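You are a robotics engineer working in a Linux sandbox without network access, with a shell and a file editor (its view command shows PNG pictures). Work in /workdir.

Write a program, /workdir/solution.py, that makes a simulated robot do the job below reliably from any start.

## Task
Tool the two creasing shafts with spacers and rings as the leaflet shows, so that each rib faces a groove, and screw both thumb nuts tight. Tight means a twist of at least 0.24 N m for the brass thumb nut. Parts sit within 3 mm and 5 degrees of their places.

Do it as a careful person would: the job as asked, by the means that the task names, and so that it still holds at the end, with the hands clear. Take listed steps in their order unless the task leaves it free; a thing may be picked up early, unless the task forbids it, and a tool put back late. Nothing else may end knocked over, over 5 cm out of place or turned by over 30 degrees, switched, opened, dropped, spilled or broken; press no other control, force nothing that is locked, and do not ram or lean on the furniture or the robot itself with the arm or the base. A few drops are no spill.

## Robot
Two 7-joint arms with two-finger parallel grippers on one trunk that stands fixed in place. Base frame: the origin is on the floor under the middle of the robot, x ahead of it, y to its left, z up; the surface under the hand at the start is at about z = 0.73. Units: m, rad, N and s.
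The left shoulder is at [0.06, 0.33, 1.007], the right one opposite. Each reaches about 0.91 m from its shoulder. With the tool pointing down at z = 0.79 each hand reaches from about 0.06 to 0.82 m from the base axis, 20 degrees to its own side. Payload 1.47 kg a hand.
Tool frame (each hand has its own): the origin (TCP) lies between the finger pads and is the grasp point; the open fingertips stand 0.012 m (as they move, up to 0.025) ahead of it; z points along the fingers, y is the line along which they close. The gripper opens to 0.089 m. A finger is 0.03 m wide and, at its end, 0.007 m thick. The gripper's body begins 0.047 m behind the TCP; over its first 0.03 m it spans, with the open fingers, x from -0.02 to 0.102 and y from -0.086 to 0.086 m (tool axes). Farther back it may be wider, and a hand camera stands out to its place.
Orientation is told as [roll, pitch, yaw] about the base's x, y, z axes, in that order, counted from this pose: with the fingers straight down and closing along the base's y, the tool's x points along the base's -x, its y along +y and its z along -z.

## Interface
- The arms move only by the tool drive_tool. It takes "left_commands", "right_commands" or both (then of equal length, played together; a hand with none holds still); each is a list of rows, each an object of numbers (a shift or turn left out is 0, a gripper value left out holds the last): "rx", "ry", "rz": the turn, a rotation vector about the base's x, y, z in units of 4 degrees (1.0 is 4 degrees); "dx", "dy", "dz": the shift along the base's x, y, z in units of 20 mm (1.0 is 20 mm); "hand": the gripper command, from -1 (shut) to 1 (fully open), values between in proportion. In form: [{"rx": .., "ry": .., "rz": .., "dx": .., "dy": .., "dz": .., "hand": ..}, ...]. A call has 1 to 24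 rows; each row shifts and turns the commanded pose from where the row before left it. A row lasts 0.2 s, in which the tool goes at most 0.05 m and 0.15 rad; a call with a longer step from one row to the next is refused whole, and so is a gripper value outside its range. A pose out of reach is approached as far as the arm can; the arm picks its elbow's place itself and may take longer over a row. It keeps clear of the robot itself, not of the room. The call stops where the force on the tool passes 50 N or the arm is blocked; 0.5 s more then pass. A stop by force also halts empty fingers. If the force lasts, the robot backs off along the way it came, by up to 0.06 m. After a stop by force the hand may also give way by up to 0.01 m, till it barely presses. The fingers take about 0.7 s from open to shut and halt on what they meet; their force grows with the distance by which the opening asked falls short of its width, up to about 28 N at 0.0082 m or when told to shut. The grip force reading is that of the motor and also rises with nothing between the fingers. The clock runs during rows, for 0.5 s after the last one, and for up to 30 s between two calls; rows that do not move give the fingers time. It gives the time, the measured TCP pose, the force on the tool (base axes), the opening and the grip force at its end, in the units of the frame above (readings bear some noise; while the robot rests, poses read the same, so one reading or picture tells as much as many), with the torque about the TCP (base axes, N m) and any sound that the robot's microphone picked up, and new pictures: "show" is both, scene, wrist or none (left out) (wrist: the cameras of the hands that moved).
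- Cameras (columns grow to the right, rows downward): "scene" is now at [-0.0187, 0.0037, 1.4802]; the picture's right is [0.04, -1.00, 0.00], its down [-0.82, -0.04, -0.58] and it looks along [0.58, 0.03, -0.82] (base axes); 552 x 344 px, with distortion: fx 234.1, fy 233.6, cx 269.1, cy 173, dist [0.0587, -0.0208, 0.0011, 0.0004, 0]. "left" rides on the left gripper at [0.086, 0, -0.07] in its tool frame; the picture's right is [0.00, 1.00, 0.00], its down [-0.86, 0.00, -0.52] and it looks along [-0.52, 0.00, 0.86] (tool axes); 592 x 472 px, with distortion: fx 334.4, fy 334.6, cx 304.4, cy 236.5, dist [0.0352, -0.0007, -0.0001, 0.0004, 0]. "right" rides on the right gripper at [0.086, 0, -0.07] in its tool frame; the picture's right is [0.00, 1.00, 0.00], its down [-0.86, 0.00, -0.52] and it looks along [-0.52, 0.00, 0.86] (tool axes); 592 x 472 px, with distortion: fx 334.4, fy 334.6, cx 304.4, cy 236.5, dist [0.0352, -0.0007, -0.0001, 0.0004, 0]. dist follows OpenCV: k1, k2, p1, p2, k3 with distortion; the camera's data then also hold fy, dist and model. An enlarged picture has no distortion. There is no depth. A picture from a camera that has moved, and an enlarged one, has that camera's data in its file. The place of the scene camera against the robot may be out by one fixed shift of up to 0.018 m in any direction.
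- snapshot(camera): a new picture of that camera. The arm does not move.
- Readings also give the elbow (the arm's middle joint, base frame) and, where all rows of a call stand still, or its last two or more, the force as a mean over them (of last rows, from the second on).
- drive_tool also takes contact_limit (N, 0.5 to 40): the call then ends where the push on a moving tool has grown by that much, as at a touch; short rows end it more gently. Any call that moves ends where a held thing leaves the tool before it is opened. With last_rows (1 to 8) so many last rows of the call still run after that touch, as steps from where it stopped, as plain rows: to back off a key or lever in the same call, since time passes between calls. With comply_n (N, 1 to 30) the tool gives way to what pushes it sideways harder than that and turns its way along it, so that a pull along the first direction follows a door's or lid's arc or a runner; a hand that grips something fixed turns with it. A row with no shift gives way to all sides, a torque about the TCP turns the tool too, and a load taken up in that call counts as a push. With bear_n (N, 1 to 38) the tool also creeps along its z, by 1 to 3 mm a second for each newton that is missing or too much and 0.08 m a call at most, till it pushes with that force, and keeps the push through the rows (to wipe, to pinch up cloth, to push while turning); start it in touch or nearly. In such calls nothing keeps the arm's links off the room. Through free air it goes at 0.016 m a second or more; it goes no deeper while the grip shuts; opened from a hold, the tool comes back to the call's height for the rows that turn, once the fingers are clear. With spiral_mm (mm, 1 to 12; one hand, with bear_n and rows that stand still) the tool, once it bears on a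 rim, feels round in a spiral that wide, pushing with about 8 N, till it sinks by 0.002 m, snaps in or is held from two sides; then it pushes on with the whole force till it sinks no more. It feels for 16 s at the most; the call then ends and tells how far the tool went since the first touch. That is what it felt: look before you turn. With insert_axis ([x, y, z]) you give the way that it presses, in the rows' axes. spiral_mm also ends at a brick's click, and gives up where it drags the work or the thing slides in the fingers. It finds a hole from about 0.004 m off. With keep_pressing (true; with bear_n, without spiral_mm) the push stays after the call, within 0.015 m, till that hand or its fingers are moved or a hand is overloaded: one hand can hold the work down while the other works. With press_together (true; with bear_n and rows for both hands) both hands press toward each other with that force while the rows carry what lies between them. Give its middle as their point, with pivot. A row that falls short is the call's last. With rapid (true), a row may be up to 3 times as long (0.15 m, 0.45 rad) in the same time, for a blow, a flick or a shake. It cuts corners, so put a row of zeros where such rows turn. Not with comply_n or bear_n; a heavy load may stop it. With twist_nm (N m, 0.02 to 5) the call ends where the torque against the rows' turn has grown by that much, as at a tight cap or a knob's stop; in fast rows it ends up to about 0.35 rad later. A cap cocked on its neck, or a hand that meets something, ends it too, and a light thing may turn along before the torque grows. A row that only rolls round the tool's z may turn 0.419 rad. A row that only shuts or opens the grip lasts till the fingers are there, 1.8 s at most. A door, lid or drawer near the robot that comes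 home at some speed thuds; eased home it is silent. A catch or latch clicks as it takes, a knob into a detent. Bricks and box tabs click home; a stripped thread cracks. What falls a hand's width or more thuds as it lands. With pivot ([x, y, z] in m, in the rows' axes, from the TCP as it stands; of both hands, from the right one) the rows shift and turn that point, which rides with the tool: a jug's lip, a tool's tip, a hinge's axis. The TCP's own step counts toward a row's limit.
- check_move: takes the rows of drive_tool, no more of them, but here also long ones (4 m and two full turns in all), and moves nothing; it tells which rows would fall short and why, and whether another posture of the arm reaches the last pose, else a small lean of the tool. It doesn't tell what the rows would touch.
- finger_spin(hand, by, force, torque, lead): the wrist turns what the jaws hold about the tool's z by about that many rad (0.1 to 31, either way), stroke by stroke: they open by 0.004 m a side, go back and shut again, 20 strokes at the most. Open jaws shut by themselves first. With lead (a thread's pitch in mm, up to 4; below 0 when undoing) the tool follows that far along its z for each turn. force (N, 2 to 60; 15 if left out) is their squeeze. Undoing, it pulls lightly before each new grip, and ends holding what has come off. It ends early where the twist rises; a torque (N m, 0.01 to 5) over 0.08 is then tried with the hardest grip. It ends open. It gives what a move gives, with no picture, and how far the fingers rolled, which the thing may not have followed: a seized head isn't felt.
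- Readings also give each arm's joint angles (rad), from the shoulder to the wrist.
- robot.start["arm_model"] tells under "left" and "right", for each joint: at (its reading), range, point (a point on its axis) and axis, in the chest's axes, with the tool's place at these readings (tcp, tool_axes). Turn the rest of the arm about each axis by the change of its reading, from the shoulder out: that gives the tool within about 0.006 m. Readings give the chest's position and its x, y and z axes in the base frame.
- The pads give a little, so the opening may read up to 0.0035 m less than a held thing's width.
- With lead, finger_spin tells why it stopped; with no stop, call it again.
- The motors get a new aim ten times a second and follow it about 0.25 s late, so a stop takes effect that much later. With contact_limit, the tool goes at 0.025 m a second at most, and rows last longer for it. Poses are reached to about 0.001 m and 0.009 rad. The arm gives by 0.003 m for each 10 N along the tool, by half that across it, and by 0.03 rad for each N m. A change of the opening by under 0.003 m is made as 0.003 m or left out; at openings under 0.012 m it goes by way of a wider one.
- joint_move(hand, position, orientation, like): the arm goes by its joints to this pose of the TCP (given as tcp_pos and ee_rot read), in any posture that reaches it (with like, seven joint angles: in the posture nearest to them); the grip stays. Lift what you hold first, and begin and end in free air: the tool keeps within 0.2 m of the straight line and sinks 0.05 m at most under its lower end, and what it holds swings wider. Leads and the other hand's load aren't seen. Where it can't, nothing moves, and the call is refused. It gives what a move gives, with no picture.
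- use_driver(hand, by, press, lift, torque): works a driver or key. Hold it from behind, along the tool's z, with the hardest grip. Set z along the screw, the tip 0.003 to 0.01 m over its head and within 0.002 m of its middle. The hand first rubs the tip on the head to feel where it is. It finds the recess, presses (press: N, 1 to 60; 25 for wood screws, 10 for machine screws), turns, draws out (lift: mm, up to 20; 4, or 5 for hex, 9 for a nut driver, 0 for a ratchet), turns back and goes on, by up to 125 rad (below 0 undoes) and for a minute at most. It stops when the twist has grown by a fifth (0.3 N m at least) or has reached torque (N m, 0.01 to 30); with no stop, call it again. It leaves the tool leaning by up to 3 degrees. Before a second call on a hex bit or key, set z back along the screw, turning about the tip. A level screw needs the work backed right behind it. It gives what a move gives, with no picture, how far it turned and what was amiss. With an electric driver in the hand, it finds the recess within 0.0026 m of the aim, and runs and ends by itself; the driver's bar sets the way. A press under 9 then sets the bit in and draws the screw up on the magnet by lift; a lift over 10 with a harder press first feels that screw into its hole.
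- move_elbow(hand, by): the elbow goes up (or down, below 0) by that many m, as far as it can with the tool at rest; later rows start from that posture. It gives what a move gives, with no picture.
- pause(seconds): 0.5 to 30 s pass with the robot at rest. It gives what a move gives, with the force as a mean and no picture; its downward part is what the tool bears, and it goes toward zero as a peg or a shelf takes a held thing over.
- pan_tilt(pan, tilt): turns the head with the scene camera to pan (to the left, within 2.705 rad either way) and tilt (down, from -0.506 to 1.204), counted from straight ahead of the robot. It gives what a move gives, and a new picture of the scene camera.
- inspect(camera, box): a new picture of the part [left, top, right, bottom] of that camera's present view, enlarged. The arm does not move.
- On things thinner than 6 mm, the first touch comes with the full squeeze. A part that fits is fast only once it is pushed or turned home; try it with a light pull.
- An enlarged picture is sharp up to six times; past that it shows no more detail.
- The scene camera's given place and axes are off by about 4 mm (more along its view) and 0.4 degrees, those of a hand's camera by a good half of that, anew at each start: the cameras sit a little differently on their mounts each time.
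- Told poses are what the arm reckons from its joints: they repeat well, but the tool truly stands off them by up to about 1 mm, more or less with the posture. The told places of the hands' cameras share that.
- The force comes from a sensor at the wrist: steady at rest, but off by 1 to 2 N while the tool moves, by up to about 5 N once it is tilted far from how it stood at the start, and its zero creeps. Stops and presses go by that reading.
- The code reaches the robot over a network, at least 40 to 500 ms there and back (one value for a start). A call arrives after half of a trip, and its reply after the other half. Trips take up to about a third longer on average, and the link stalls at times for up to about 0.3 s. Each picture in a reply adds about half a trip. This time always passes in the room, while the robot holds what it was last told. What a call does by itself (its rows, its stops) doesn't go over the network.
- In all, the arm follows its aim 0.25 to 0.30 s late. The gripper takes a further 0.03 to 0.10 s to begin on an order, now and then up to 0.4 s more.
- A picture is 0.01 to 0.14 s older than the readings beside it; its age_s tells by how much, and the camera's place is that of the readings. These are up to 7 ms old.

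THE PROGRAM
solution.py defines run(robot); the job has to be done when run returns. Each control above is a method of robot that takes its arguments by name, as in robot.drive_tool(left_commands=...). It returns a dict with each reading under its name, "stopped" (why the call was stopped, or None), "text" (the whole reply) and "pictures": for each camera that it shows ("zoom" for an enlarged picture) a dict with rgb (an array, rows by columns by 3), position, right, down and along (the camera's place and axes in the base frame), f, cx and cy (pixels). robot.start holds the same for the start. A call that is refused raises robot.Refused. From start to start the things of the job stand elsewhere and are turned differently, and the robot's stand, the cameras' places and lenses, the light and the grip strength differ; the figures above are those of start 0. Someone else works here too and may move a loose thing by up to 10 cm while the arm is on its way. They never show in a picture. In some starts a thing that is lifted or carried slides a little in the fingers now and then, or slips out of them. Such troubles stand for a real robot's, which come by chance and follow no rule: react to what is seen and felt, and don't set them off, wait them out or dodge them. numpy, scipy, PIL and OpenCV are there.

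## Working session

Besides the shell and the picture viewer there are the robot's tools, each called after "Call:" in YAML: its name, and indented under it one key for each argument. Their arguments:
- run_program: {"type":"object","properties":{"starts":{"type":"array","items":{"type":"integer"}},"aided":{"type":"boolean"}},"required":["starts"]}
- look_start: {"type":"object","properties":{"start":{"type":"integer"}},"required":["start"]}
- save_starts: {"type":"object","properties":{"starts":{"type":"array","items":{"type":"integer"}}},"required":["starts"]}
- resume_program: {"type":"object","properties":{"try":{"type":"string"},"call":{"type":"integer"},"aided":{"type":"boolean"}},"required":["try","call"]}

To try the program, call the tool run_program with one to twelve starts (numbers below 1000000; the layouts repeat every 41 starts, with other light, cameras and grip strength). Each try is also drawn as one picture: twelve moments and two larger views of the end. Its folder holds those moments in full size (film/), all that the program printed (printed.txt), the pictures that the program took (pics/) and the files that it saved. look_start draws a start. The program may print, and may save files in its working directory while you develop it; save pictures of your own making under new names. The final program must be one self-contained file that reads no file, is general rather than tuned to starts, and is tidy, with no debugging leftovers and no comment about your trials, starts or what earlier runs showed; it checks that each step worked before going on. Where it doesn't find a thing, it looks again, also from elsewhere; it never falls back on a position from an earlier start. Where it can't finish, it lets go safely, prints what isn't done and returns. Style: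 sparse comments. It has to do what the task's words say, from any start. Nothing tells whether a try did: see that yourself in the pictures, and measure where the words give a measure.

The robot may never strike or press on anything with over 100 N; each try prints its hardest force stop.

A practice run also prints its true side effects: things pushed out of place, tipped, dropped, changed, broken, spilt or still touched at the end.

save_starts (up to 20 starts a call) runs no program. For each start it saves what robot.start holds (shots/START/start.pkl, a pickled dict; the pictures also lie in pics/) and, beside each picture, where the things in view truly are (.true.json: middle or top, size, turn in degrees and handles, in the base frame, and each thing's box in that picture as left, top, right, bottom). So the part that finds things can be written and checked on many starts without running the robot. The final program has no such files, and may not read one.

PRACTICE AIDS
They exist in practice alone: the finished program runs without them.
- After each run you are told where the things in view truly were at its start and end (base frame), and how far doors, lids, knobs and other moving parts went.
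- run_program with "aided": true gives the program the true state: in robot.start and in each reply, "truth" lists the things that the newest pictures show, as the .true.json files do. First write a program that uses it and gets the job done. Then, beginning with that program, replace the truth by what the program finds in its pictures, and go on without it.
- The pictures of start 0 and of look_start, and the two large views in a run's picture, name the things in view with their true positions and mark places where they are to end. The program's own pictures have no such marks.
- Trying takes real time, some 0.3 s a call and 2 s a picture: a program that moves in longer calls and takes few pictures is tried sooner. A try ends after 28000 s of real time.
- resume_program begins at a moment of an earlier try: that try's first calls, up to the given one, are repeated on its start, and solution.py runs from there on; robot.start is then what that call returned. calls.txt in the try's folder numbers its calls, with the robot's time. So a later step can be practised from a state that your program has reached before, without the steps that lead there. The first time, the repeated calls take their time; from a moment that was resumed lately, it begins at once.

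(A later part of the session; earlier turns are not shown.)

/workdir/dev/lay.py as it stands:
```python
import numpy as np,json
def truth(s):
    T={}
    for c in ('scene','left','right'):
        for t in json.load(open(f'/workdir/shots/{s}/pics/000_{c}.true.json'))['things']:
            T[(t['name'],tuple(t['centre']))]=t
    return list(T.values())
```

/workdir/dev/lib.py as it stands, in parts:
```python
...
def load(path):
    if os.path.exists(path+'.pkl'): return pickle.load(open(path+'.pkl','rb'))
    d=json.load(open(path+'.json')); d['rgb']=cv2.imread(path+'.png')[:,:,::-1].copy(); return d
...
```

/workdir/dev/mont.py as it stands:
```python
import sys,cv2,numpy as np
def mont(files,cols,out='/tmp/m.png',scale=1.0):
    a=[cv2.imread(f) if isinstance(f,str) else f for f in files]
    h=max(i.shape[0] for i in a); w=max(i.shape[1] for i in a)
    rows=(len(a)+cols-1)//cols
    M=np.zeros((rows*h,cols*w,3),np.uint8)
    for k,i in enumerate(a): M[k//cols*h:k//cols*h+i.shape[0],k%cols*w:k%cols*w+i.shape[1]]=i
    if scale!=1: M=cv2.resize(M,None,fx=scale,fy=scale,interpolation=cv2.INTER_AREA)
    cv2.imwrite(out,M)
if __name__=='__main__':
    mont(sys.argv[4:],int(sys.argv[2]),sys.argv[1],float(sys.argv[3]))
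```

```bash
cd /workdir; cat src/00_head.py src/10_vision.py src/20_stand.py
```

```text
import cv2
import numpy as np
from scipy.spatial.transform import Rotation
def unit(v):
    return v / np.linalg.norm(v, axis=-1, keepdims=True)


def wrap(a):
    return (a + np.pi) % (2 * np.pi) - np.pi


def heading(v):
    return float(np.arctan2(v[1], v[0]))


def toward(angle):
    return np.array([np.cos(angle), np.sin(angle), 0.0])


def turn(rotvec):
    return Rotation.from_rotvec(rotvec).as_matrix()


class Pose:
    def __init__(self, p, R=None):
        self.p = np.array(p, float)
        self.R = np.eye(3) if R is None else np.array(R, float)

    def __call__(self, points):
        return np.asarray(points) @ self.R.T + self.p

    def __mul__(self, other):
        return Pose(self(other.p), self.R @ other.R)

    def inverse(self):
        return Pose(-self.R.T @ self.p, self.R.T)

    def nudged(self, step):
        return self * Pose(step[:3], turn(step[3:6]))

    @property
    def yaw(self):
        return heading(self.R[:, 0])

    @property
    def lean(self):
        return float(np.arccos(np.clip(self.R[2, 2], -1, 1)))


def upright(p, yaw=0.0):
    return Pose(p, turn([0, 0, yaw]))


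class View:
    """A picture with its camera; mount is the correction of the camera's told pose."""

    def __init__(self, picture, mount=None):
        self.rgb = np.asarray(picture["rgb"], np.float32)
        self.size = np.array(self.rgb.shape[1::-1])
        axes = np.column_stack([picture[k] for k in ("right", "down", "along")])
        self.told = Pose(picture["position"], Rotation.from_matrix(axes).as_matrix())
        self.camera = self.told if mount is None else self.told.nudged(mount)
        self.f = np.array([picture["f"], picture.get("fy", picture["f"])], float)
        self.c = np.array([picture["cx"], picture["cy"]], float)
        self.dist = np.array(picture.get("dist", np.zeros(5)), float)
        self.soft = cv2.GaussianBlur(self.rgb, (0, 0), 0.8)

    def project(self, points, camera=None):
        camera = camera or self.camera
        local = (np.asarray(points) - camera.p) @ camera.R
        depth = np.maximum(local[..., 2], 1e-3)
        x, y = np.clip(local[..., 0] / depth, -3, 3), np.clip(local[..., 1] / depth, -3, 3)
        k1, k2, p1, p2, k3 = self.dist
        r2 = np.minimum(x * x + y * y, 2.5)
        gain = 1 + r2 * (k1 + r2 * (k2 + r2 * k3))
        u = x * gain + 2 * p1 * x * y + p2 * (r2 + 2 * x * x)
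        v = y * gain + 2 * p2 * x * y + p1 * (r2 + 2 * y * y)
        return np.stack([u, v], -1) * self.f + self.c

    def rays(self, pixels):
        matrix = np.array([[self.f[0], 0, self.c[0]], [0, self.f[1], self.c[1]], [0, 0, 1]])
        flat = cv2.undistortPoints(np.array(pixels, float).reshape(-1, 1, 2), matrix, self.dist)[:, 0]
        return np.column_stack([flat, np.ones(len(flat))]) @ self.camera.R.T

    def on_level(self, pixels, z):
        rays = self.rays(pixels)
        return self.camera.p + rays * ((z - self.camera.p[2]) / np.minimum(rays[:, 2], -1e-3))[:, None]

    def inside(self, pixels, margin=1):
        return np.all((pixels >= margin) & (pixels <= self.size - 1 - margin), axis=-1)

    def sample(self, pixels, image=None):
        image = self.soft if image is None else image
        grid = np.asarray(pixels, np.float32)
        shape = grid.shape[:-1]
        grid = grid.reshape(shape[0], -1, 2)
        values = cv2.remap(image, grid, None, cv2.INTER_LINEAR, borderMode=cv2.BORDER_REPLICATE)
        return values.reshape(shape + image.shape[2:])

    def colours(self, points):
        return self.sample(self.project(points))

    def scale(self, point):
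        """Pixels per metre at a point."""
        return self.f[0] / max((point - self.camera.p) @ self.camera.R[:, 2], 1e-3)


# An outline is an array of rows [x, y, z, tangent x, y, z] in its thing's own frame.
def arc(radius, z, middle=0.0, half=np.pi, count=48):
    a = middle + half * (2 * (np.arange(count) + 0.5) / count - 1)
    zero = np.zeros(count)
    return np.column_stack([radius * np.cos(a), radius * np.sin(a), zero + z, -np.sin(a), np.cos(a), zero])


def segment(a, b, count, inset=0.08):
    a, b = np.array(a, float), np.array(b, float)
    points = a + np.linspace(inset, 1 - inset, count)[:, None] * (b - a)
    return np.hstack([points, np.tile(unit(b - a), (count, 1))])


def flanks(radius, low, high, eye, count):
    """The two lines in which an upright cylinder is seen to end."""
    spread = np.arccos(min(radius / max(np.hypot(eye[0], eye[1]), 1e-6), 1.0))
    feet = [radius * toward(heading(eye) + side * spread) for side in (-1, 1)]
    return np.vstack([segment(f + [0, 0, low], f + [0, 0, high], count) for f in feet])


def frame(x0, x1, y0, y1, z, step):
    corners = [(x0, y0, z), (x1, y0, z), (x1, y1, z), (x0, y1, z)]
    sides = zip(corners, corners[1:] + corners[:1])
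    return np.vstack([segment(a, b, max(3, int(np.linalg.norm(np.subtract(a, b)) / step))) for a, b in sides])


def normals_of(view, pose, outline):
    pixels = view.project(pose(outline[:, :3]))
    along = unit(view.project(pose(outline[:, :3] + 1e-4 * outline[:, 3:])) - pixels + 1e-12)
    return pixels, along[:, ::-1] * [1, -1], along


def edge_profiles(view, pose, outline, reach):
    """Edge strength across each point of an outline, from -reach to reach pixels."""
    pixels, across, along = normals_of(view, pose, outline)
    offsets = np.arange(-np.ceil(reach) - 1, np.ceil(reach) + 1.25, 0.5)
    grid = pixels[:, None] + offsets[None, :, None] * across[:, None]
    profile = np.mean([view.sample(grid + k * along[:, None]) for k in (-1.5, 0, 1.5)], axis=0)
    profile = np.sqrt(profile + 12)
    strength = np.linalg.norm(profile[:, 4:] - profile[:, :-4], axis=2)
    return pixels, across, offsets[2:-2], strength * view.inside(grid[:, 2:-2], 2)


class Matches:
    """Edges found in one picture near the points of an outline."""

    def __init__(self, view, pose, outline, reach):
        pixels, across, offsets, strength = edge_profiles(view, pose, outline, reach)
        middle = strength[:, 1:-1]
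        peaks = (middle >= strength[:, :-2]) & (middle > strength[:, 2:]) & (middle > 0.35)
        merit = peaks * np.sqrt(middle) * np.exp(-0.5 * (offsets[1:-1] / (0.6 * reach)) ** 2)
        best = merit.argmax(axis=1) + 1
        rows = np.arange(len(best))
        left, top, right = (strength[rows, best + k] for k in (-1, 0, 1))
        shift = offsets[best] + 0.25 * (right - left) / np.maximum(2 * top - left - right, 1e-6)
        visible = view.inside(pixels, 3)
        keep = peaks.any(axis=1) & visible
        self.view, self.visible = view, int(visible.sum())
        self.points, self.across = outline[keep, :3], across[keep]
        self.pixels = (pixels + shift[:, None] * across)[keep]
        self.weight = np.sqrt(np.minimum(top[keep] / 1.5, 1.0))

    def errors(self, pose, camera=None):
        return np.sum((self.view.project(pose(self.points), camera) - self.pixels) * self.across, axis=1)

    def support(self, pose, within):
        return float(np.sum(np.abs(self.errors(pose)) < within)) / max(self.visible, 20)


def robust_solve(errors, weight, spread, noise, start=None):
    """Parameters with a zero-mean prior of the given spread that minimise the errors, outliers aside."""
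    spread = np.asarray(spread, float)
    x = np.zeros(len(spread)) if start is None else np.array(start, float)
    free = np.flatnonzero(spread > 0)
    for _ in range(2):
        base = errors(x)
        slopes = np.column_stack([(errors(x + 1e-5 * np.eye(len(x))[i]) - base) / 1e-5 for i in free])
        step = np.zeros(len(free))
        for _ in range(6):
            w = weight ** 2 / (noise ** 2 + (base + slopes @ step) ** 2)
            prior = 1 / spread[free] ** 2
            step = -np.linalg.solve(slopes.T @ (slopes * w[:, None]) + np.diag(prior),
                                    slopes.T @ (w * base) + prior * x[free])
        x[free] += step
    return x


def fit(views, shape, pose, spread, reaches):
    """Pull a shape's outline onto the pictures' edges; gives the pose and the share of edges found."""
    x = np.zeros(6)
    for reach in reaches:
        now = pose.nudged(x)
        found = [Matches(v, now, shape(now.inverse()(v.camera.p)), max(reach * v.scale(now.p), 2.0)) for v in views]
        weight = np.concatenate([m.weight for m in found])
        if len(weight) < 12:
            return now, 0.0
        noise = max(0.25 * reach * views[0].scale(now.p), 0.6)
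        x = robust_solve(lambda y: np.concatenate([m.errors(pose.nudged(y)) for m in found]), weight, spread, noise, x)
    now = pose.nudged(x)
    return now, float(np.mean([m.support(now, max(0.0004 * m.view.scale(now.p), 0.9)) for m in found]))
# The stand's frame lies in the middle of its plate's top; the flats face its -y.
PLATE = np.array([0.12, 0.045, 0.02])
SHAFT_X = {"rib": -0.062, "groove": 0.062}
TIP = 0.1342


def label_outline(x):
    return frame(x - 0.02, x + 0.02, -0.042, -0.03, 0.0, 0.004)


def stand_shape(stacks=None):
    """Outline of the stand as seen from an eye; stacks holds the height of the parts on each shaft."""
    def shape(eye):
        x, y = PLATE[:2] - 0.0004
        pieces = [label_outline(at) for at in SHAFT_X.values()]
        for side in (-1, 1):
            if side * eye[1] < y:
                pieces.append(segment((-x, side * y, 0), (x, side * y, 0), 40, 0.02))
            if side * eye[0] < x:
                pieces.append(segment((side * x, -y, 0), (side * x, y, 0), 15, 0.05))
        outline = np.vstack(pieces)
        for name, at in SHAFT_X.items():
            stack = stacks[name] if stacks else 0.0
            outline = outline[~hidden_by_post(outline, eye, at, 0.011, TIP)]
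            if stack:
                outline = outline[~hidden_by_post(outline, eye, at, 0.025, stack)]
        for name, at in SHAFT_X.items():
            if not stacks or stacks[name] < TIP - 0.01:
                tip = tip_outline(eye - [at, 0, 0], not stacks or stacks[name] < 0.108)
                outline = np.vstack([outline, tip + [at, 0, 0, 0, 0, 0]])
        return outline
    return shape


def hidden_by_post(outline, eye, at, radius, height):
    share = np.linspace(0, 1, 24)[:, None, None] * min(height / max(eye[2], 1e-3), 1)
    path = outline[:, :3] + share * (eye - outline[:, :3])
    return np.any(np.hypot(path[..., 0] - at, path[..., 1]) < radius, axis=0)


def tip_outline(eye, bare):
    near = heading(eye)
    pieces = [flanks(0.00495, 0.119, 0.132, eye, 10), arc(0.004, TIP, count=24), arc(0.00495, 0.1338, near, 1.2, 8)]
    if bare:
        for radius, z in ((0.0099, 0.1088), (0.0075, 0.1132)):
            rim = arc(radius, z, np.pi / 2, 2.1, 24)
            pieces.append(rim[unit(rim[:, :2]) @ toward(near)[:2] > -0.3])
    return np.vstack(pieces)


def calibrate(pictures, stand, doubt):
    """Mount correction of a hand's camera, with the stand's pose, from pictures at several turns of the wrist."""
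    shape = stand_shape()
    spread = np.r_[0.003, 0.003, 0.005, [0.005] * 3, doubt, doubt, 0, 0, 0, doubt * 8, [0.0004] * 3 * len(pictures)]
    x = np.zeros(len(spread))

    def mount(y, index):
        return y[:6] + np.r_[y[12 + 3 * index:15 + 3 * index], 0, 0, 0]

    for reach in (0.008, 0.006, 0.004, 0.002, 0.001):
        pose = stand.nudged(x[6:12])
        views = [View(p, mount(x, i)) for i, p in enumerate(pictures)]
        found = [Matches(v, pose, shape(pose.inverse()(v.camera.p)), max(2.5, reach * v.scale(pose.p))) for v in views]

        def errors(y):
            moved = stand.nudged(y[6:12])
            return np.concatenate([m.errors(moved, m.view.told.nudged(mount(y, i))) for i, m in enumerate(found)])

        x = robust_solve(errors, np.concatenate([m.weight for m in found]), spread, max(0.6, 400 * reach), x)
    support = float(np.sum(np.abs(errors(x)) < 1.0)) / max(sum(m.visible for m in found), 1)
    return x[:6], stand.nudged(x[6:12]), support
```

```bash
cd /workdir; cat src/30_parts.py; cat dev/base.py dev/lib.py dev/t1.py
```

```text
class Kind:
    def __init__(self, name, radius, bore, height, width, hue=None, faint=0.3):
        self.name, self.radius, self.bore, self.height, self.width = name, radius, bore, height, width
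        self.hue, self.faint = hue, faint
        self.keyed = hue is None


# A part's frame lies in the middle of its top face; a ring's mark and flat face its -y.
RED = Kind("red spacer", 0.01685, 0.01045, 0.012, 0.035, np.radians(-13), 0.45)
GREEN = Kind("green spacer", 0.01685, 0.01045, 0.030, 0.035, np.radians(-147))
BLUE = Kind("blue spacer", 0.01685, 0.01045, 0.020, 0.035, np.radians(147))
NUT = Kind("thumb nut", 0.0173, 0.0053, 0.016, 0.036, np.radians(-70))
RIB = Kind("rib ring", 0.0226, 0.01035, 0.014, 0.048)
GROOVE = Kind("groove ring", 0.0226, 0.01035, 0.014, 0.048)
KINDS = (RED, GREEN, BLUE, NUT, RIB, GROOVE)


class Part:
    def __init__(self, kind, pose, merit=1.0, marked=False):
        self.kind, self.pose, self.merit, self.marked = kind, pose, merit, marked

    def distance(self, point):
        return float(np.linalg.norm(self.pose.p[:2] - point[:2]))


def chroma(rgb):
    logs = np.log(rgb + 4.0)
    return np.stack([logs[..., 0] - logs[..., 1], logs[..., 2] - logs[..., 1]], -1)


def ramp(value, low, high):
    return np.clip((value - low) / (high - low), 0, 1)


def likeness(kind, rgb, cast):
    """How well colours suit a kind's top face; cast is the chroma of the mat in that camera."""
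    c = chroma(rgb) - cast
    if kind.keyed:
        return ramp(np.linalg.norm(c - [0.09, 0.085], axis=-1), 0.13, 0.07)
    off = np.abs(wrap(np.arctan2(c[..., 1], c[..., 0]) - kind.hue))
    return ramp(np.linalg.norm(c, axis=-1), kind.faint - 0.05, kind.faint + 0.15) * ramp(off, 0.62, 0.4)


def mat_likeness(rgb, cast):
    return ramp(np.linalg.norm(chroma(rgb) - cast, axis=-1), 0.13, 0.07)


def part_shape(kind, marked=False, on_shaft=False):
    def shape(eye):
        near, r, low = heading(eye), kind.radius, -kind.height
        pieces = [arc(r, 0, near + np.pi, 1.15, 22)]
        if kind.keyed:
            pieces.append(arc(0.023, -0.0006, near, np.pi - 1.2, 34))
            pieces.append(arc(0.0253, -0.007, near, 1.5, 26) if kind is RIB else arc(0.023, low + 0.0006, near, 1.3, 22))
            pieces.append(arc(kind.bore, 0, np.pi / 2, 2.3, 26) if marked else arc(kind.bore, 0, count=30))
            if marked:
                pieces.append(segment((-0.005, -0.008, 0), (0.005, -0.008, 0), 8))
                pieces += [segment((x, -0.0097, 0), (x, -0.0212, 0), 14) for x in (-0.0016, 0.0016)]
                pieces += [segment((-0.0016, y, 0), (0.0016, y, 0), 2, 0.3) for y in (-0.0097, -0.0212)]
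        elif kind is NUT:
            pieces += [arc(0.0178, -0.0008, near, np.pi - 1.2, 30), arc(0.0178, -0.0108, near, 1.3, 20),
                       arc(kind.bore, 0, count=24)]
        else:
            pieces += [arc(r, 0, near, np.pi - 1.2, 34), arc(r, low + 0.0004, near, 1.35, 24),
                       arc(kind.bore, 0, count=30), flanks(r, low, 0, eye, int(kind.height / 0.003))]
        outline = np.vstack(pieces)
        if on_shaft:
            behind = outline[:, :2] @ toward(near)[:2] < 0
            outline = outline[~(behind & (np.abs(outline[:, :2] @ toward(near + np.pi / 2)[:2]) < 0.0115))]
        return outline
    return shape


def face_points(kind, middle=0.0, half=np.pi):
    inner, outer = kind.bore + 0.002, kind.radius - 0.0022
    return np.vstack([arc(r, 0, middle, half, 24)[:, :3] for r in np.linspace(inner, outer, 3)])


def colour_merit(view, cast, kind, pose, half=np.pi):
    near = heading(pose.inverse()(view.camera.p))
    face = view.colours(pose(face_points(kind, near, half)))
    merit = float(likeness(kind, face, cast).mean())
    if kind.keyed:
        rib = view.colours(pose(arc(0.0243, -0.0052, near, 1.1, 20)[:, :3]))
        yellow = float(likeness(NUT, rib, cast).mean())
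        if kind is RIB:
            return min(0.3 + merit, 1.0, 1.4 * yellow)
        around = view.colours(pose(arc(0.031, -0.002, near + np.pi, 2.0, 24)[:, :3]))
        dark = max(ramp(np.median(face) / (np.percentile(around, 70) + 1), 1.05, 0.8), ramp(np.median(face), 70, 45))
        merit = min(0.3 + merit, 1.0) * (1 - yellow) * float(dark)
    return merit


def edge_field(image, blur):
    """Edge direction as a double angle, near unit length at clear edges."""
    smooth = cv2.GaussianBlur(np.sqrt(image + 12), (0, 0), blur)
    gx, gy = (cv2.Sobel(smooth, cv2.CV_32F, *order) * blur / 8 for order in ((1, 0), (0, 1)))
    xx, yy, xy = (gx * gx).sum(2), (gy * gy).sum(2), (gx * gy).sum(2)
    return np.dstack([xx - yy, 2 * xy]) / (xx + yy + 0.25 ** 2)[..., None]


def best_pose(view, shape, pose, steps, grain):
    """Of the given small changes of a pose, the one whose outline lies best on edges."""
    steps = np.asarray(steps, float)
    field = edge_field(view.rgb, max(0.8, grain * view.scale(pose.p)))
    outline = shape(pose.inverse()(view.camera.p))
    across = normals_of(view, pose, outline)[1]
    double = np.column_stack([across[:, 0] ** 2 - across[:, 1] ** 2, 2 * across[:, 0] * across[:, 1]])
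    points = np.einsum("kij,nj->kni", turn(steps[:, 3:]), outline[:, :3]) + steps[:, None, :3]
    score = np.maximum((view.sample(view.project(pose(points)), field) * double).sum(2), 0).mean(1)
    return pose.nudged(steps[np.argmax(score - 0.08 * np.linalg.norm(steps[:, 3:5], axis=1))])


def lattice(*axes):
    return np.stack(np.meshgrid(*axes, indexing="ij"), -1).reshape(-1, len(axes))


def span(half, step):
    return np.arange(-round(half / step), round(half / step) + 1) * step


def find_mark(view, kind, pose):
    """The pose turned so that the ring's mark faces -y, or None."""
    angles = np.radians(np.arange(0, 360, 2.0))
    spokes = np.array([toward(a) for a in angles])[:, None] * np.linspace(0.012, 0.0195, 6)[:, None]
    rgb = view.colours(pose(spokes))
    signal = np.median(chroma(rgb)[..., 0] if kind is RIB else np.log(rgb.mean(2) + 20), axis=1)
    bump = np.minimum(signal - np.roll(signal, 9), signal - np.roll(signal, -9))
    bump = (np.roll(bump, 1) + bump + np.roll(bump, -1)) / 3
    if bump.max() < 0.12:
        return None
    near = np.maximum(bump - 0.5 * bump.max(), 0) * (np.cos(angles - angles[bump.argmax()]) > 0.95)
    return pose.nudged([0, 0, 0, 0, 0, np.angle(np.sum(near * np.exp(1j * angles))) + np.pi / 2])


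def refine(view, cast, kind, pose, spread, on_shaft=False):
    pose, support = fit([view], part_shape(kind, False, on_shaft), pose, spread, (0.0016, 0.001, 0.0006))
    marked = find_mark(view, kind, pose) if kind.keyed else None
    if marked:
        pose, support = fit([view], part_shape(kind, True, on_shaft), marked, np.r_[spread[:5], 0.05], (0.0008, 0.0005))
    colour = colour_merit(view, cast, kind, pose, 1.4 if on_shaft else np.pi)
    return Part(kind, pose, support * colour, marked is not None)


def measure_lying(view, cast, kind, point):
    """A part near a point of the table, lying flat or propped on the mat's edge."""
    pose, shape = upright(point), part_shape(kind)
    shifts = span(0.005, 0.001)
    flat = best_pose(view, shape, pose, lattice(shifts, shifts, [0], [0], [0], [0]), 0.0006)
    part = refine(view, cast, kind, flat, [0.002, 0.002, 0.001, 0.01, 0.01, 0])
    if part.merit < 0.8:
        leans = span(0.27, 0.09)
        propped = best_pose(view, shape, pose, lattice(shifts, shifts, [-0.001], leans, leans, [0]), 0.0006)
        other = refine(view, cast, kind, propped, [0.002, 0.002, 0.001, 0.08, 0.08, 0])
        if other.merit > part.merit + 0.08:
            return other
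    return part


class Plan:
    """A picture laid onto a level plane."""

    def __init__(self, view, middle, half, z, step):
        self.x, self.y = (middle[i] + span(half[i], step) for i in (0, 1))
        self.z, self.step = z, step
        pixels = view.project(lattice(self.x, self.y, [z]).reshape(len(self.x), len(self.y), 3))
        blur = 0.4 * step * view.scale(np.r_[middle[:2], z])
        self.rgb = view.sample(pixels, cv2.GaussianBlur(view.rgb, (0, 0), max(blur, 0.4)))
        self.seen = view.inside(pixels)

    def offsets(self, half):
        return np.meshgrid(span(half, self.step), span(half, self.step), indexing="ij")

    def mean_over(self, image, kernel):
        kernel = kernel.astype(np.float32)
        return cv2.filter2D(image.astype(np.float32), -1, kernel / np.abs(kernel).sum(), borderType=cv2.BORDER_CONSTANT)

    def peaks(self, score, least, apart):
        size = 2 * int(apart / self.step) + 1
        score = score.astype(np.float32)
        found = np.argwhere((score >= cv2.dilate(score, np.ones((size, size)))) & (score > least) & self.seen)
        found = sorted(found, key=lambda ij: -score[tuple(ij)])
        return [(float(score[i, j]), np.array([self.x[i], self.y[j], self.z])) for i, j in found]


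def find_parts(view, cast, middle, half, level, kinds=KINDS, least=0.4):
    """Parts that lie on a level surface within half of the middle."""
    parts = []
    for kind in kinds:
        plan = Plan(view, middle, np.add(half, 0.04), level + kind.height, 0.0015)
        dx, dy = plan.offsets(0.036)
        r = np.hypot(dx, dy)
        like = likeness(kind, plan.rgb, cast) * plan.seen
        score = plan.mean_over(like, (r > kind.bore + 0.001) & (r < kind.radius - 0.001))
        score -= (0.3 if kind.keyed else 0.7) * plan.mean_over(like, np.abs(r - kind.radius - 0.008) < 0.003)
        field = edge_field(plan.rgb, 0.8)
        rims = (np.abs(r - kind.radius) < 0.001) | (np.abs(r - kind.bore) < 0.001)
        double = 2 * np.arctan2(dx, dy)
        edges = plan.mean_over(field[..., 0], rims * np.cos(double)) + plan.mean_over(field[..., 1], rims * np.sin(double))
        for _, point in plan.peaks(score + 0.6 * edges, 0.75 if kind.keyed else 0.55, 0.02)[:10]:
            if np.all(np.abs(point[:2] - middle[:2]) <= half) and colour_merit(view, cast, kind, upright(point)) > 0.25:
                parts.append(measure_lying(view, cast, kind, point))
    return distinct([part for part in parts if part.merit > least])


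def distinct(parts):
    kept = []
    for part in sorted(parts, key=lambda p: -p.merit):
        if all(other.distance(part.pose.p) > 0.027 for other in kept):
            kept.append(part)
    return kept


def mat_cast(view, middle, half):
    plan = Plan(view, middle, half, middle[2], 0.006)
    values = chroma(plan.rgb[plan.seen])
    cast = np.median(values, axis=0)
    for radius in (0.15, 0.08, 0.05):
        close = np.linalg.norm(values - cast, axis=1) < radius
        cast = np.median(values[close], axis=0) if close.any() else cast
    return cast
import numpy as np, cv2, pickle, time
from scipy.spatial.transform import Rotation as Rot
R0=np.diag([-1.,1.,-1.])
def sv(n,p):
    cv2.imwrite(n+'.png',p['rgb'][:,:,::-1])
    pickle.dump(p,open(n+'.pkl','wb'))
def ori(yaw=0,pitch=0):
    return Rot.from_euler('z',yaw).as_matrix()@Rot.from_euler('y',pitch).as_matrix()@R0
class B:
    def __init__(s,robot):
        s.r=robot; s.st=robot.start
    def pose(s,h):
        return np.array(s.st[h+'_tcp_pos']),Rot.from_euler('xyz',s.st[h+'_ee_rot']).as_matrix()@R0
    def call(s,name,**k):
        s.st=getattr(s.r,name)(**k); return s.st
    def go(s,h,p,R=None,hand=None,step=0.045,verbose=True,**k):
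        p0,Ra=s.pose(h)
        if R is None: R=Ra
        d=np.array(p)-p0; rv=Rot.from_matrix(R@Ra.T).as_rotvec()
        n=int(max(1,np.ceil(np.linalg.norm(d)/step),np.ceil(np.linalg.norm(rv)/0.14)))
        row=dict(zip(('dx','dy','dz','rx','ry','rz'),map(float,np.r_[d/n/0.02,np.degrees(rv)/n/4])))
        if hand is not None: row['hand']=hand
        rows=[row]*n
        while rows:
            s.call('drive_tool',**{h+'_commands':rows[:24]},**k); rows=rows[24:]
            if s.st['stopped']: break
        p1,Rb=s.pose(h)
        if verbose: print('go',h,np.round(p,4),'err',np.round((p1-p)*1000,1),np.round(np.degrees(Rot.from_matrix(Rb@R.T).as_rotvec()),2),s.st['stopped'],s.st['time_s'],s.st[h+'_wrist_force'],s.st[h+'_gripper_width'])
        return s.st
    def zoom(s,cam,box,name):
        r=s.r.inspect(camera=cam,box=[int(b) for b in box]); p=r['pictures']['zoom']; sv(name,p); return p
    def snap(s,cam,name):
        r=s.r.snapshot(camera=cam); p=r['pictures'][cam]; sv(name,p); return p
def proj(p,X):
    d=np.asarray(X)-p['position']
    z=d@p['along']
    return np.stack([p['cx']+p['f']*(d@p['right'])/z,p['cy']+p['f']*(d@p['down'])/z],-1)
SH={'left':np.array([0.06,0.33,1.007]),'right':np.array([0.06,-0.33,1.007])}
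def wrap(a): return (a+np.pi)%(2*np.pi)-np.pi
def tip(w):
    s=(0.035465-(0.089-w)/2)/0.055
    return 0.012+0.055*np.sqrt(1-s*s)-0.042
def hv(w): return float(np.clip(w/0.089*2-1,-1,1))
def extra(r): return [l[:200] for l in r['text'].split('\n') if not l.startswith(('left_','right_','chest','head','time'))]
def short(r,h='left'): return (r['time_s'],r[h+'_tcp_pos'],r[h+'_ee_rot'],r[h+'_wrist_force'],r[h+'_wrist_torque'],r[h+'_gripper_width'],r[h+'_grasp_force'],r[h+'_joint angles'],extra(r))
def canon(h,p,yaw):
    d=np.array(p)-SH[h]; az=np.arctan2(d[1],d[0]); r=np.hypot(d[0],d[1])-0.076; z=d[2]+0.2468
    a,c=0.29767,0.35116; L=np.hypot(r,z)
    bend=np.arccos(np.clip((L*L-a*a-c*c)/(2*a*c),-1,1))
    q2=np.arctan2(r,z)-np.arctan2(c*np.sin(bend),a+c*np.cos(bend))-0.1773; q4=bend+0.3998
    s=1 if h=='right' else -1
    return [float(v) for v in (s*az,q2,0,q4,0,np.pi-q2-q4,-s*wrap(yaw+np.pi-az))]
import glob,pickle,json,os,cv2,numpy as np
for _f in sorted(glob.glob('/workdir/src/*.py')):
    exec(compile(open(_f).read(),_f,'exec'),globals())
from mont import mont
from lay import truth
def load(path):
    if os.path.exists(path+'.pkl'): return pickle.load(open(path+'.pkl','rb'))
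    d=json.load(open(path+'.json')); d['rgb']=cv2.imread(path+'.png')[:,:,::-1].copy(); return d
def draw(view,items,k=2):
    im=cv2.resize(np.clip(view.rgb,0,255).astype(np.uint8)[:,:,::-1],None,fx=k,fy=k,interpolation=cv2.INTER_CUBIC)
    for pts,col in items:
        uv=view.project(pts) if pts.shape[-1]==3 else pts
        for u,v in uv:
            if abs(u)<5000 and abs(v)<5000: cv2.circle(im,(int(round((u+0.5)*k-0.5)),int(round((v+0.5)*k-0.5))),1,col,-1)
    return im
def rect(view,pose,half,res,z=0.0):
    g=np.arange(-half,half+1e-9,res); X,Y=np.meshgrid(g,-g)
    return view.sample(view.project(pose(np.stack([X,Y,0*X+z],-1))),view.rgb).clip(0,255).astype(np.uint8)[:,:,::-1].copy()
def grid(im,half,res,step=0.005):
    n=im.shape[0]
    for v in np.arange(-int(half/step),int(half/step)+1)*step:
        i=min(n-1,int(round((v+half)/res))); c=(0,255,255) if abs(v)<1e-9 else (255,0,255)
        im[i,::4]=c; im[::4,i]=c
    return im
from lib import *
import time,sys
N={'brass thumb nut':'thumb nut'}
res=[];ims=[]
t0=time.time()
for s in range(int(sys.argv[1]),int(sys.argv[2])):
    d=pickle.load(open(f'../shots/{s}/start.pkl','rb')); T=truth(s)
    st=[t for t in T if 'stand' in t['name']][0]
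    for c in ('left','right'):
        v=View(d['pictures'][c]); mid=np.r_[v.camera.p[0]+0.2,v.camera.p[1],0.736]
        cast=mat_cast(v,np.r_[st['centre'][0]-0.05,st['centre'][1]+(0.12 if c=='left' else -0.12),0.736],(0.12,0.2))
        P=find_parts(v,cast,mid,(0.25,0.35),0.736,least=0.2)
        used=set()
        for t in T:
            if 'stand' in t['name'] or 'leaf' in t['name']: continue
            uv=v.project(arc(0.027,0.745)[:,:3]+[*t['centre'][:2],0])
            m=[p for p in P if p.distance(np.array(t['centre']))<0.012 and p.kind.name==N.get(t['name'],t['name'])]
            used|=set(map(id,m))
            if not v.inside(uv).all() or uv[:,1].max()>295: continue
            dy=np.degrees(wrap(m[0].pose.yaw-np.radians(t['yaw']))) if m and m[0].marked else np.nan
            res.append((t['name'],m[0].merit if m else 0,dy,m[0].pose.lean if m else 0))
            if not m or m[0].merit<0.5 or ('ring' in t['name'] and not abs(dy)<4):
                im=rect(v,upright([*t['centre'][:2],0.745]),0.05,0.0007); cv2.putText(im,f'{s}{c[0]} M{m[0].merit if m else 0:.2f} {dy:.0f}',(2,12),0,0.4,(0,255,255)); ims.append(im)
        for p in P:
            if id(p) not in used and not (p.kind is NUT and p.merit>0.6) and p.merit>0.3:
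                im=rect(v,upright(p.pose.p),0.05,0.0007); cv2.putText(im,f'{s}{c[0]} F {p.kind.name[:4]} {p.merit:.2f}',(2,12),0,0.4,(0,0,255)); ims.append(im)
print('time',time.time()-t0)
for n in sorted(set(r[0] for r in res)):
    a=np.array([r[1:] for r in res if r[0]==n]); print(n,len(a),'merit',np.percentile(a[:,0],[0,5,25,50,90]).round(2),'yaw',np.nanpercentile(np.abs(a[:,1]),[50,95]).round(1) if 'ring' in n else '','lean',np.percentile(a[:,2],[50,95,100]).round(2))
print(len(ims)); mont(ims[:77],11)
```

View /workdir/start0/pics/000_scene.png

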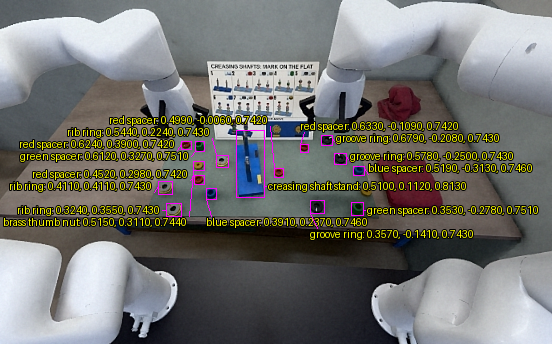

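```bash
cd /workdir; ls runs/009_start14 runs/009_start35 runs/010_start16 runs/008_start0; cat solution.py | tail -25; cat dev/lay.py dev/mont.py; python3 -c "
import json;print(json.dumps(json.load(open('shots/0/pics/000_scene.true.json')))[:2500])"
```

```text
runs/008_start0:
b0.pkl
b0.png
b1.pkl
b1.png
b2.pkl
b2.png
b3.pkl
b3.png
bz0.pkl
bz0.png
bz1.pkl
bz1.png
bz2.pkl
bz2.png
bz3.pkl
bz3.png
c0.pkl
c0.png
c1.pkl
c1.png
c2.pkl
c2.png
calls.txt
e0.pkl
e0.png
e1.pkl
e1.png
film
film.png
n0.pkl
n0.png
n1.pkl
n1.png
n2.pkl
n2.png
n3.pkl
n3.png
n4.pkl
n4.png
pics
printed.txt
solution.py

runs/009_start14:
calls.txt
film
film.png
left_p1.pkl
left_p1.png
left_p2.pkl
left_p2.png
left_p3.pkl
left_p3.png
left_p5.pkl
left_p5.png
left_pz1.pkl
left_pz1.png
left_pz2.pkl
left_pz2.png
left_pz3.pkl
left_pz3.png
left_pz5.pkl
left_pz5.png
left_v0.pkl
left_v0.png
left_v1.pkl
left_v1.png
left_v2.pkl
left_v2.png
left_v3.pkl
left_v3.png
left_vz0.pkl
left_vz0.png
left_vz1.pkl
left_vz1.png
left_vz2.pkl
left_vz2.png
left_vz3.pkl
left_vz3.png
pics
printed.txt
right_p10.pkl
right_p10.png
right_p14.pkl
right_p14.png
right_p9.pkl
right_p9.png
right_pz10.pkl
right_pz10.png
right_pz14.pkl
right_pz14.png
right_pz9.pkl
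right_pz9.png
right_v0.pkl
right_v0.png
right_v1.pkl
right_v1.png
right_v2.pkl
right_v2.png
right_v3.pkl
right_v3.png
right_vz0.pkl
right_vz0.png
right_vz1.pkl
right_vz1.png
right_vz2.pkl
right_vz2.png
right_vz3.pkl
right_vz3.png
s0.pkl
s0.png
solution.py
sz0.pkl
sz0.png
sz1.pkl
sz1.png
sz2.pkl
sz2.png
truth.pkl

runs/009_start35:
calls.txt
film
film.png
pics
printed.txt
s0.pkl
s0.png
solution.py
sz0.pkl
sz0.png
sz1.pkl
sz1.png
sz2.pkl
sz2.png
truth.pkl

runs/010_start16:
calls.txt
film
film.png
h0.pkl
h0.png
h1.pkl
h1.png
h2.pkl
h2.png
h3.pkl
h3.png
pics
printed.txt
solution.py
    d=np.array(p)-SH[h]; az=np.arctan2(d[1],d[0]); r=np.hypot(d[0],d[1])-0.076; z=d[2]+0.2468
    a,c=0.29767,0.35116; L=np.hypot(r,z)
    bend=np.arccos(np.clip((L*L-a*a-c*c)/(2*a*c),-1,1))
    q2=np.arctan2(r,z)-np.arctan2(c*np.sin(bend),a+c*np.cos(bend))-0.1773; q4=bend+0.3998
    s=1 if h=='right' else -1
    return [float(v) for v in (s*az,q2,0,q4,0,np.pi-q2-q4,-s*wrap(yaw+np.pi-az))]
def run(robot):
    b=B(robot)
    def jm(h,p,yaw):
        r=b.call('joint_move',hand=h,position=[float(v) for v in p],orientation=[0,0,float(wrap(yaw))],like=canon(h,p,yaw)); print(short(r,h)); return yaw
    jm('left',[0.42,0.2,1.02],np.pi/2)
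    jm('right',[0.42,-0.2,1.12],np.pi/2)
    b.go('right',[0.42,-0.06,1.13],ori(np.pi/2,-1.03))
    b.snap('right','h0')
    b.go('left',[0.42,0.2,1.02],ori(np.pi)); b.snap('right','h1')
    b.go('left',[0.42,0.2,1.02],ori(1.5*np.pi)); b.snap('right','h2')
    b.call('drive_tool',left_commands=[{'hand':hv(0.05)}]); b.snap('right','h3')
    b.go('right',[0.3,-0.3,1.12],ori(np.pi/2))
    jm('left',[0.55,0.5,1.02],np.pi)
    for r in (0.69,0.70,0.705,0.708,0.711,0.714):
        p=[0.06+r*np.cos(0.4),0.33+r*np.sin(0.4),0.888]
        print(r,short(b.go('left',p,ori(np.pi))))
    print(short(b.go('left',p,ori(np.pi+0.4,-0.03))))
    print(short(b.go('left',p,ori(np.pi+0.4,0.03))))
    print(short(b.call('finger_spin',hand='left',by=4,force=30,torque=0.3,lead=3)))
import numpy as np,json
def truth(s):
    T={}
    for c in ('scene','left','right'):
        for t in json.load(open(f'/workdir/shots/{s}/pics/000_{c}.true.json'))['things']:
            T[(t['name'],tuple(t['centre']))]=t
    return list(T.values())
import sys,cv2,numpy as np
def mont(files,cols,out='/tmp/m.png',scale=1.0):
    a=[cv2.imread(f) if isinstance(f,str) else f for f in files]
    h=max(i.shape[0] for i in a); w=max(i.shape[1] for i in a)
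    rows=(len(a)+cols-1)//cols
    M=np.zeros((rows*h,cols*w,3),np.uint8)
    for k,i in enumerate(a): M[k//cols*h:k//cols*h+i.shape[0],k%cols*w:k%cols*w+i.shape[1]]=i
    if scale!=1: M=cv2.resize(M,None,fx=scale,fy=scale,interpolation=cv2.INTER_AREA)
    cv2.imwrite(out,M)
if __name__=='__main__':
    mont(sys.argv[4:],int(sys.argv[2]),sys.argv[1],float(sys.argv[3]))
{"time_s": 0.0, "things": [{"name": "creasing shaft stand", "centre": [0.51, 0.112, 0.813], "size": [0.24, 0.09, 0.154], "yaw": 10.0, "tilt": 0, "foot_top_z": [0.736, 0.89], "box": [236, 130, 264, 197]}, {"name": "red spacer", "centre": [0.452, 0.298, 0.742], "size": [0.035, 0.035, 0.012], "yaw": 160.0, "tilt": 0, "foot_top_z": [0.736, 0.748], "box": [194, 175, 204, 184]}, {"name": "rib ring", "centre": [0.324, 0.355, 0.743], "size": [0.048, 0.048, 0.014], "yaw": 140.0, "tilt": 0, "foot_top_z": [0.736, 0.75], "box": [166, 203, 181, 216]}, {"name": "green spacer", "centre": [0.612, 0.327, 0.751], "size": [0.035, 0.035, 0.03], "yaw": 60.0, "tilt": 0, "foot_top_z": [0.736, 0.766], "box": [195, 141, 204, 151]}, {"name": "rib ring", "centre": [0.544, 0.224, 0.743], "size": [0.048, 0.048, 0.014], "yaw": -100.0, "tilt": 0, "foot_top_z": [0.736, 0.75], "box": [216, 155, 228, 167]}, {"name": "blue spacer", "centre": [0.391, 0.237, 0.746], "size": [0.035, 0.035, 0.02], "yaw": -149.0, "tilt": 0, "foot_top_z": [0.736, 0.756], "box": [206, 188, 216, 199]}, {"name": "rib ring", "centre": [0.411, 0.411, 0.743], "size": [0.048, 0.048, 0.014], "yaw": -166.0, "tilt": 0, "foot_top_z": [0.736, 0.75], "box": [158, 181, 172, 194]}, {"name": "red spacer", "centre": [0.624, 0.39, 0.742], "size": [0.035, 0.035, 0.012], "yaw": -114.0, "tilt": 0, "foot_top_z": [0.736, 0.748], "box": [181, 141, 191, 149]}, {"name": "red spacer", "centre":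 [0.633, -0.109, 0.742], "size": [0.035, 0.035, 0.012], "yaw": 96.0, "tilt": 0, "foot_top_z": [0.736, 0.748], "box": [300, 144, 308, 152]}, {"name": "groove ring", "centre": [0.578, -0.25, 0.743], "size": [0.048, 0.048, 0.014], "yaw": 103.0, "tilt": 0, "foot_top_z": [0.736, 0.75], "box": [334, 153, 346, 164]}, {"name": "green spacer", "centre": [0.353, -0.278, 0.751], "size": [0.035, 0.035, 0.03], "yaw": 27.0, "tilt": 0, "foot_top_z": [0.736, 0.766], "box": [351, 202, 363, 215]}, {"name": "groove ring", "centre": [0.357, -0.141, 0.743], "size": [0.048, 0.048, 0.014], "yaw": -96.0, "tilt": 0, "foot_top_z": [0.736, 0.75], "box": [310, 200, 324, 213]}, {"name": "blue spacer", "centre": [0.519, -0.313, 0.746], "size": [0.035, 0.035, 0.02], "yaw": 14.0, "tilt": 0, "foot_top_z": [0.736, 0.756], "box": [353, 166, 364, 175]}, {"name": "groove ring", "centre": [0.679, -0.208, 0.743], "size": [0.048, 0.048, 0.014], "yaw": 29.0, "tilt": 0, "foot_top_z": [0.736, 0.75], "box": [321, 135, 332, 145]}, {"name": "red spacer", "centre": [0.499, -0.006, 0.742], "size":
```

```bash
cd /workdir; python3 dev/mont.py /tmp/m.png 3 0.9 runs/009_start14/s0.png runs/009_start10/s0.png runs/009_start35/s0.png runs/009_start14/sz0.png runs/009_start14/sz1.png runs/009_start14/sz2.png runs/009_start35/sz0.png runs/009_start35/sz1.png runs/009_start35/sz2.png; cat runs/009_start14/solution.py | sed -n '/^def run/,$p'; python3 - <<'E'
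import pickle
for n in ('s0','sz0','sz1','left_vz0','left_v0'):
    p=pickle.load(open(f'runs/009_start14/{n}.pkl','rb')); print(n,{k:(v if k!='rgb' else v.shape) for k,v in p.items()})
E
```

```text
def run(robot):
    b=B(robot)
    sg={'left':1,'right':-1}
    def jm(h,p,phi):
        d=np.array(p)-SH[h]; yaw=float(wrap(np.arctan2(d[1],d[0])+phi-np.pi))
        r=b.call('joint_move',hand=h,position=[float(v) for v in p],orientation=[0,0,yaw],like=canon(h,p,yaw)); print(short(r,h)); return yaw
    def park(h): jm(h,[0.28,0.56*sg[h],1.08],-sg[h]*1.5)
    for h in sg: park(h)
    p=b.snap('scene','s0'); T=robot.snapshot(camera='scene')['truth']
    pickle.dump(T,open('truth.pkl','wb'))
    st=[t for t in T if 'stand' in t['name']][0]
    c=np.array(st['centre']); a=np.radians(st['yaw']); u=np.array([np.cos(a),np.sin(a),0])
    def zq(cam,p,X,w,name):
        q=proj(p,X); H,W=p['rgb'].shape[:2]; hh=w*H/W
        x0=np.clip(q[0]-w,0,W-2*w); y0=np.clip(q[1]-hh,0,H-2*hh)
        b.zoom(cam,[x0,y0,x0+2*w,y0+2*hh],name)
    zq('scene',p,[c[0],0.2,0.74],70,'sz0'); zq('scene',p,[c[0],-0.2,0.74],70,'sz1'); zq('scene',p,[c[0]+0.26,c[1],0.87],75,'sz2')
    for h in sg:
        s=c-u*0.06*sg[h]
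        for k,phi in enumerate([-2.4,-0.8,0.8,2.4]):
            if k==0: jm(h,[s[0],s[1],1.02],phi)
            d=s-SH[h]; yaw=np.arctan2(d[1],d[0])+phi-np.pi
            b.go(h,[s[0],s[1],0.96],ori(yaw),verbose=False)
            p=b.snap(h,f'{h}_v{k}'); zq(h,p,[s[0],s[1],0.875],55,f'{h}_vz{k}')
        b.go(h,[s[0],s[1],1.02],verbose=False)
        seen=set()
        for i,t in enumerate(T):
            P=np.array(t['centre'])
            if 'stand' in t['name'] or 'leaflet' in t['name'] or t['name'] in seen or P[1]*sg[h]<0.1 or P[0]>c[0]+0.05 or np.linalg.norm(P[:2]-c[:2])<0.2: continue
            seen.add(t['name'])
            yaw=jm(h,[P[0],P[1],1.0],-sg[h]*2.5)
            b.go(h,[P[0],P[1],0.83],verbose=False)
            p=b.snap(h,f'{h}_p{i}'); zq(h,p,P,75,f'{h}_pz{i}')
            b.go(h,[P[0],P[1],1.0],verbose=False)
        park(h)
s0 {'position': array([-0.0193,  0.0094,  1.48  ]), 'right': array([ 0.1124, -0.9937,  0.    ]), 'down': array([-0.8131, -0.092 , -0.5748]), 'along': array([ 0.5711,  0.0646, -0.8183]), 'f': 213.8, 'cx': 269.1, 'cy': 173.0, 'fy': 213.3, 'dist': array([ 0.0587, -0.0208,  0.0011,  0.0004,  0.    ]), 'model': 'radial', 'age_s': 0.04, 'rgb': (344, 552, 3)}
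sz0 {'position': array([-0.0193,  0.0094,  1.48  ]), 'right': array([ 0.1124, -0.9937,  0.    ]), 'down': array([-0.8131, -0.092 , -0.5748]), 'along': array([ 0.5711,  0.0646, -0.8183]), 'f': 849.7, 'cx': 389.6, 'cy': 218.9, 'age_s': 0.045, 'rgb': (347, 552, 3)}
sz1 {'position': array([-0.0193,  0.0094,  1.48  ]), 'right': array([ 0.1124, -0.9937,  0.    ]), 'down': array([-0.8131, -0.092 , -0.5748]), 'along': array([ 0.5711,  0.0646, -0.8183]), 'f': 851.5, 'cx': 30.3, 'cy': 187.1, 'age_s': 0.037, 'rgb': (347, 552, 3)}
left_vz0 {'position': array([0.4596, 0.0399, 1.0307]), 'right': array([-0.231 ,  0.9729,  0.0056]), 'down': array([0.8325, 0.1946, 0.5188]), 'along': array([ 0.5036,  0.1245, -0.8549]), 'f': 1801.7, 'cx': 303.3, 'cy': 323.9, 'age_s': 0.023, 'rgb': (476, 592, 3)}
left_v0 {'position': array([0.4596, 0.0399, 1.0306]), 'right': array([-0.2312,  0.9729,  0.0055]), 'down': array([0.8326, 0.1948, 0.5186]), 'along': array([ 0.5035,  0.1244, -0.8551]), 'f': 334.4, 'cx': 304.4, 'cy': 236.5, 'fy': 334.6, 'dist': array([ 0.0352, -0.0007, -0.0001,  0.0004,  0.    ]), 'model': 'radial', 'age_s': 0.024, 'rgb': (472, 592, 3)}
```

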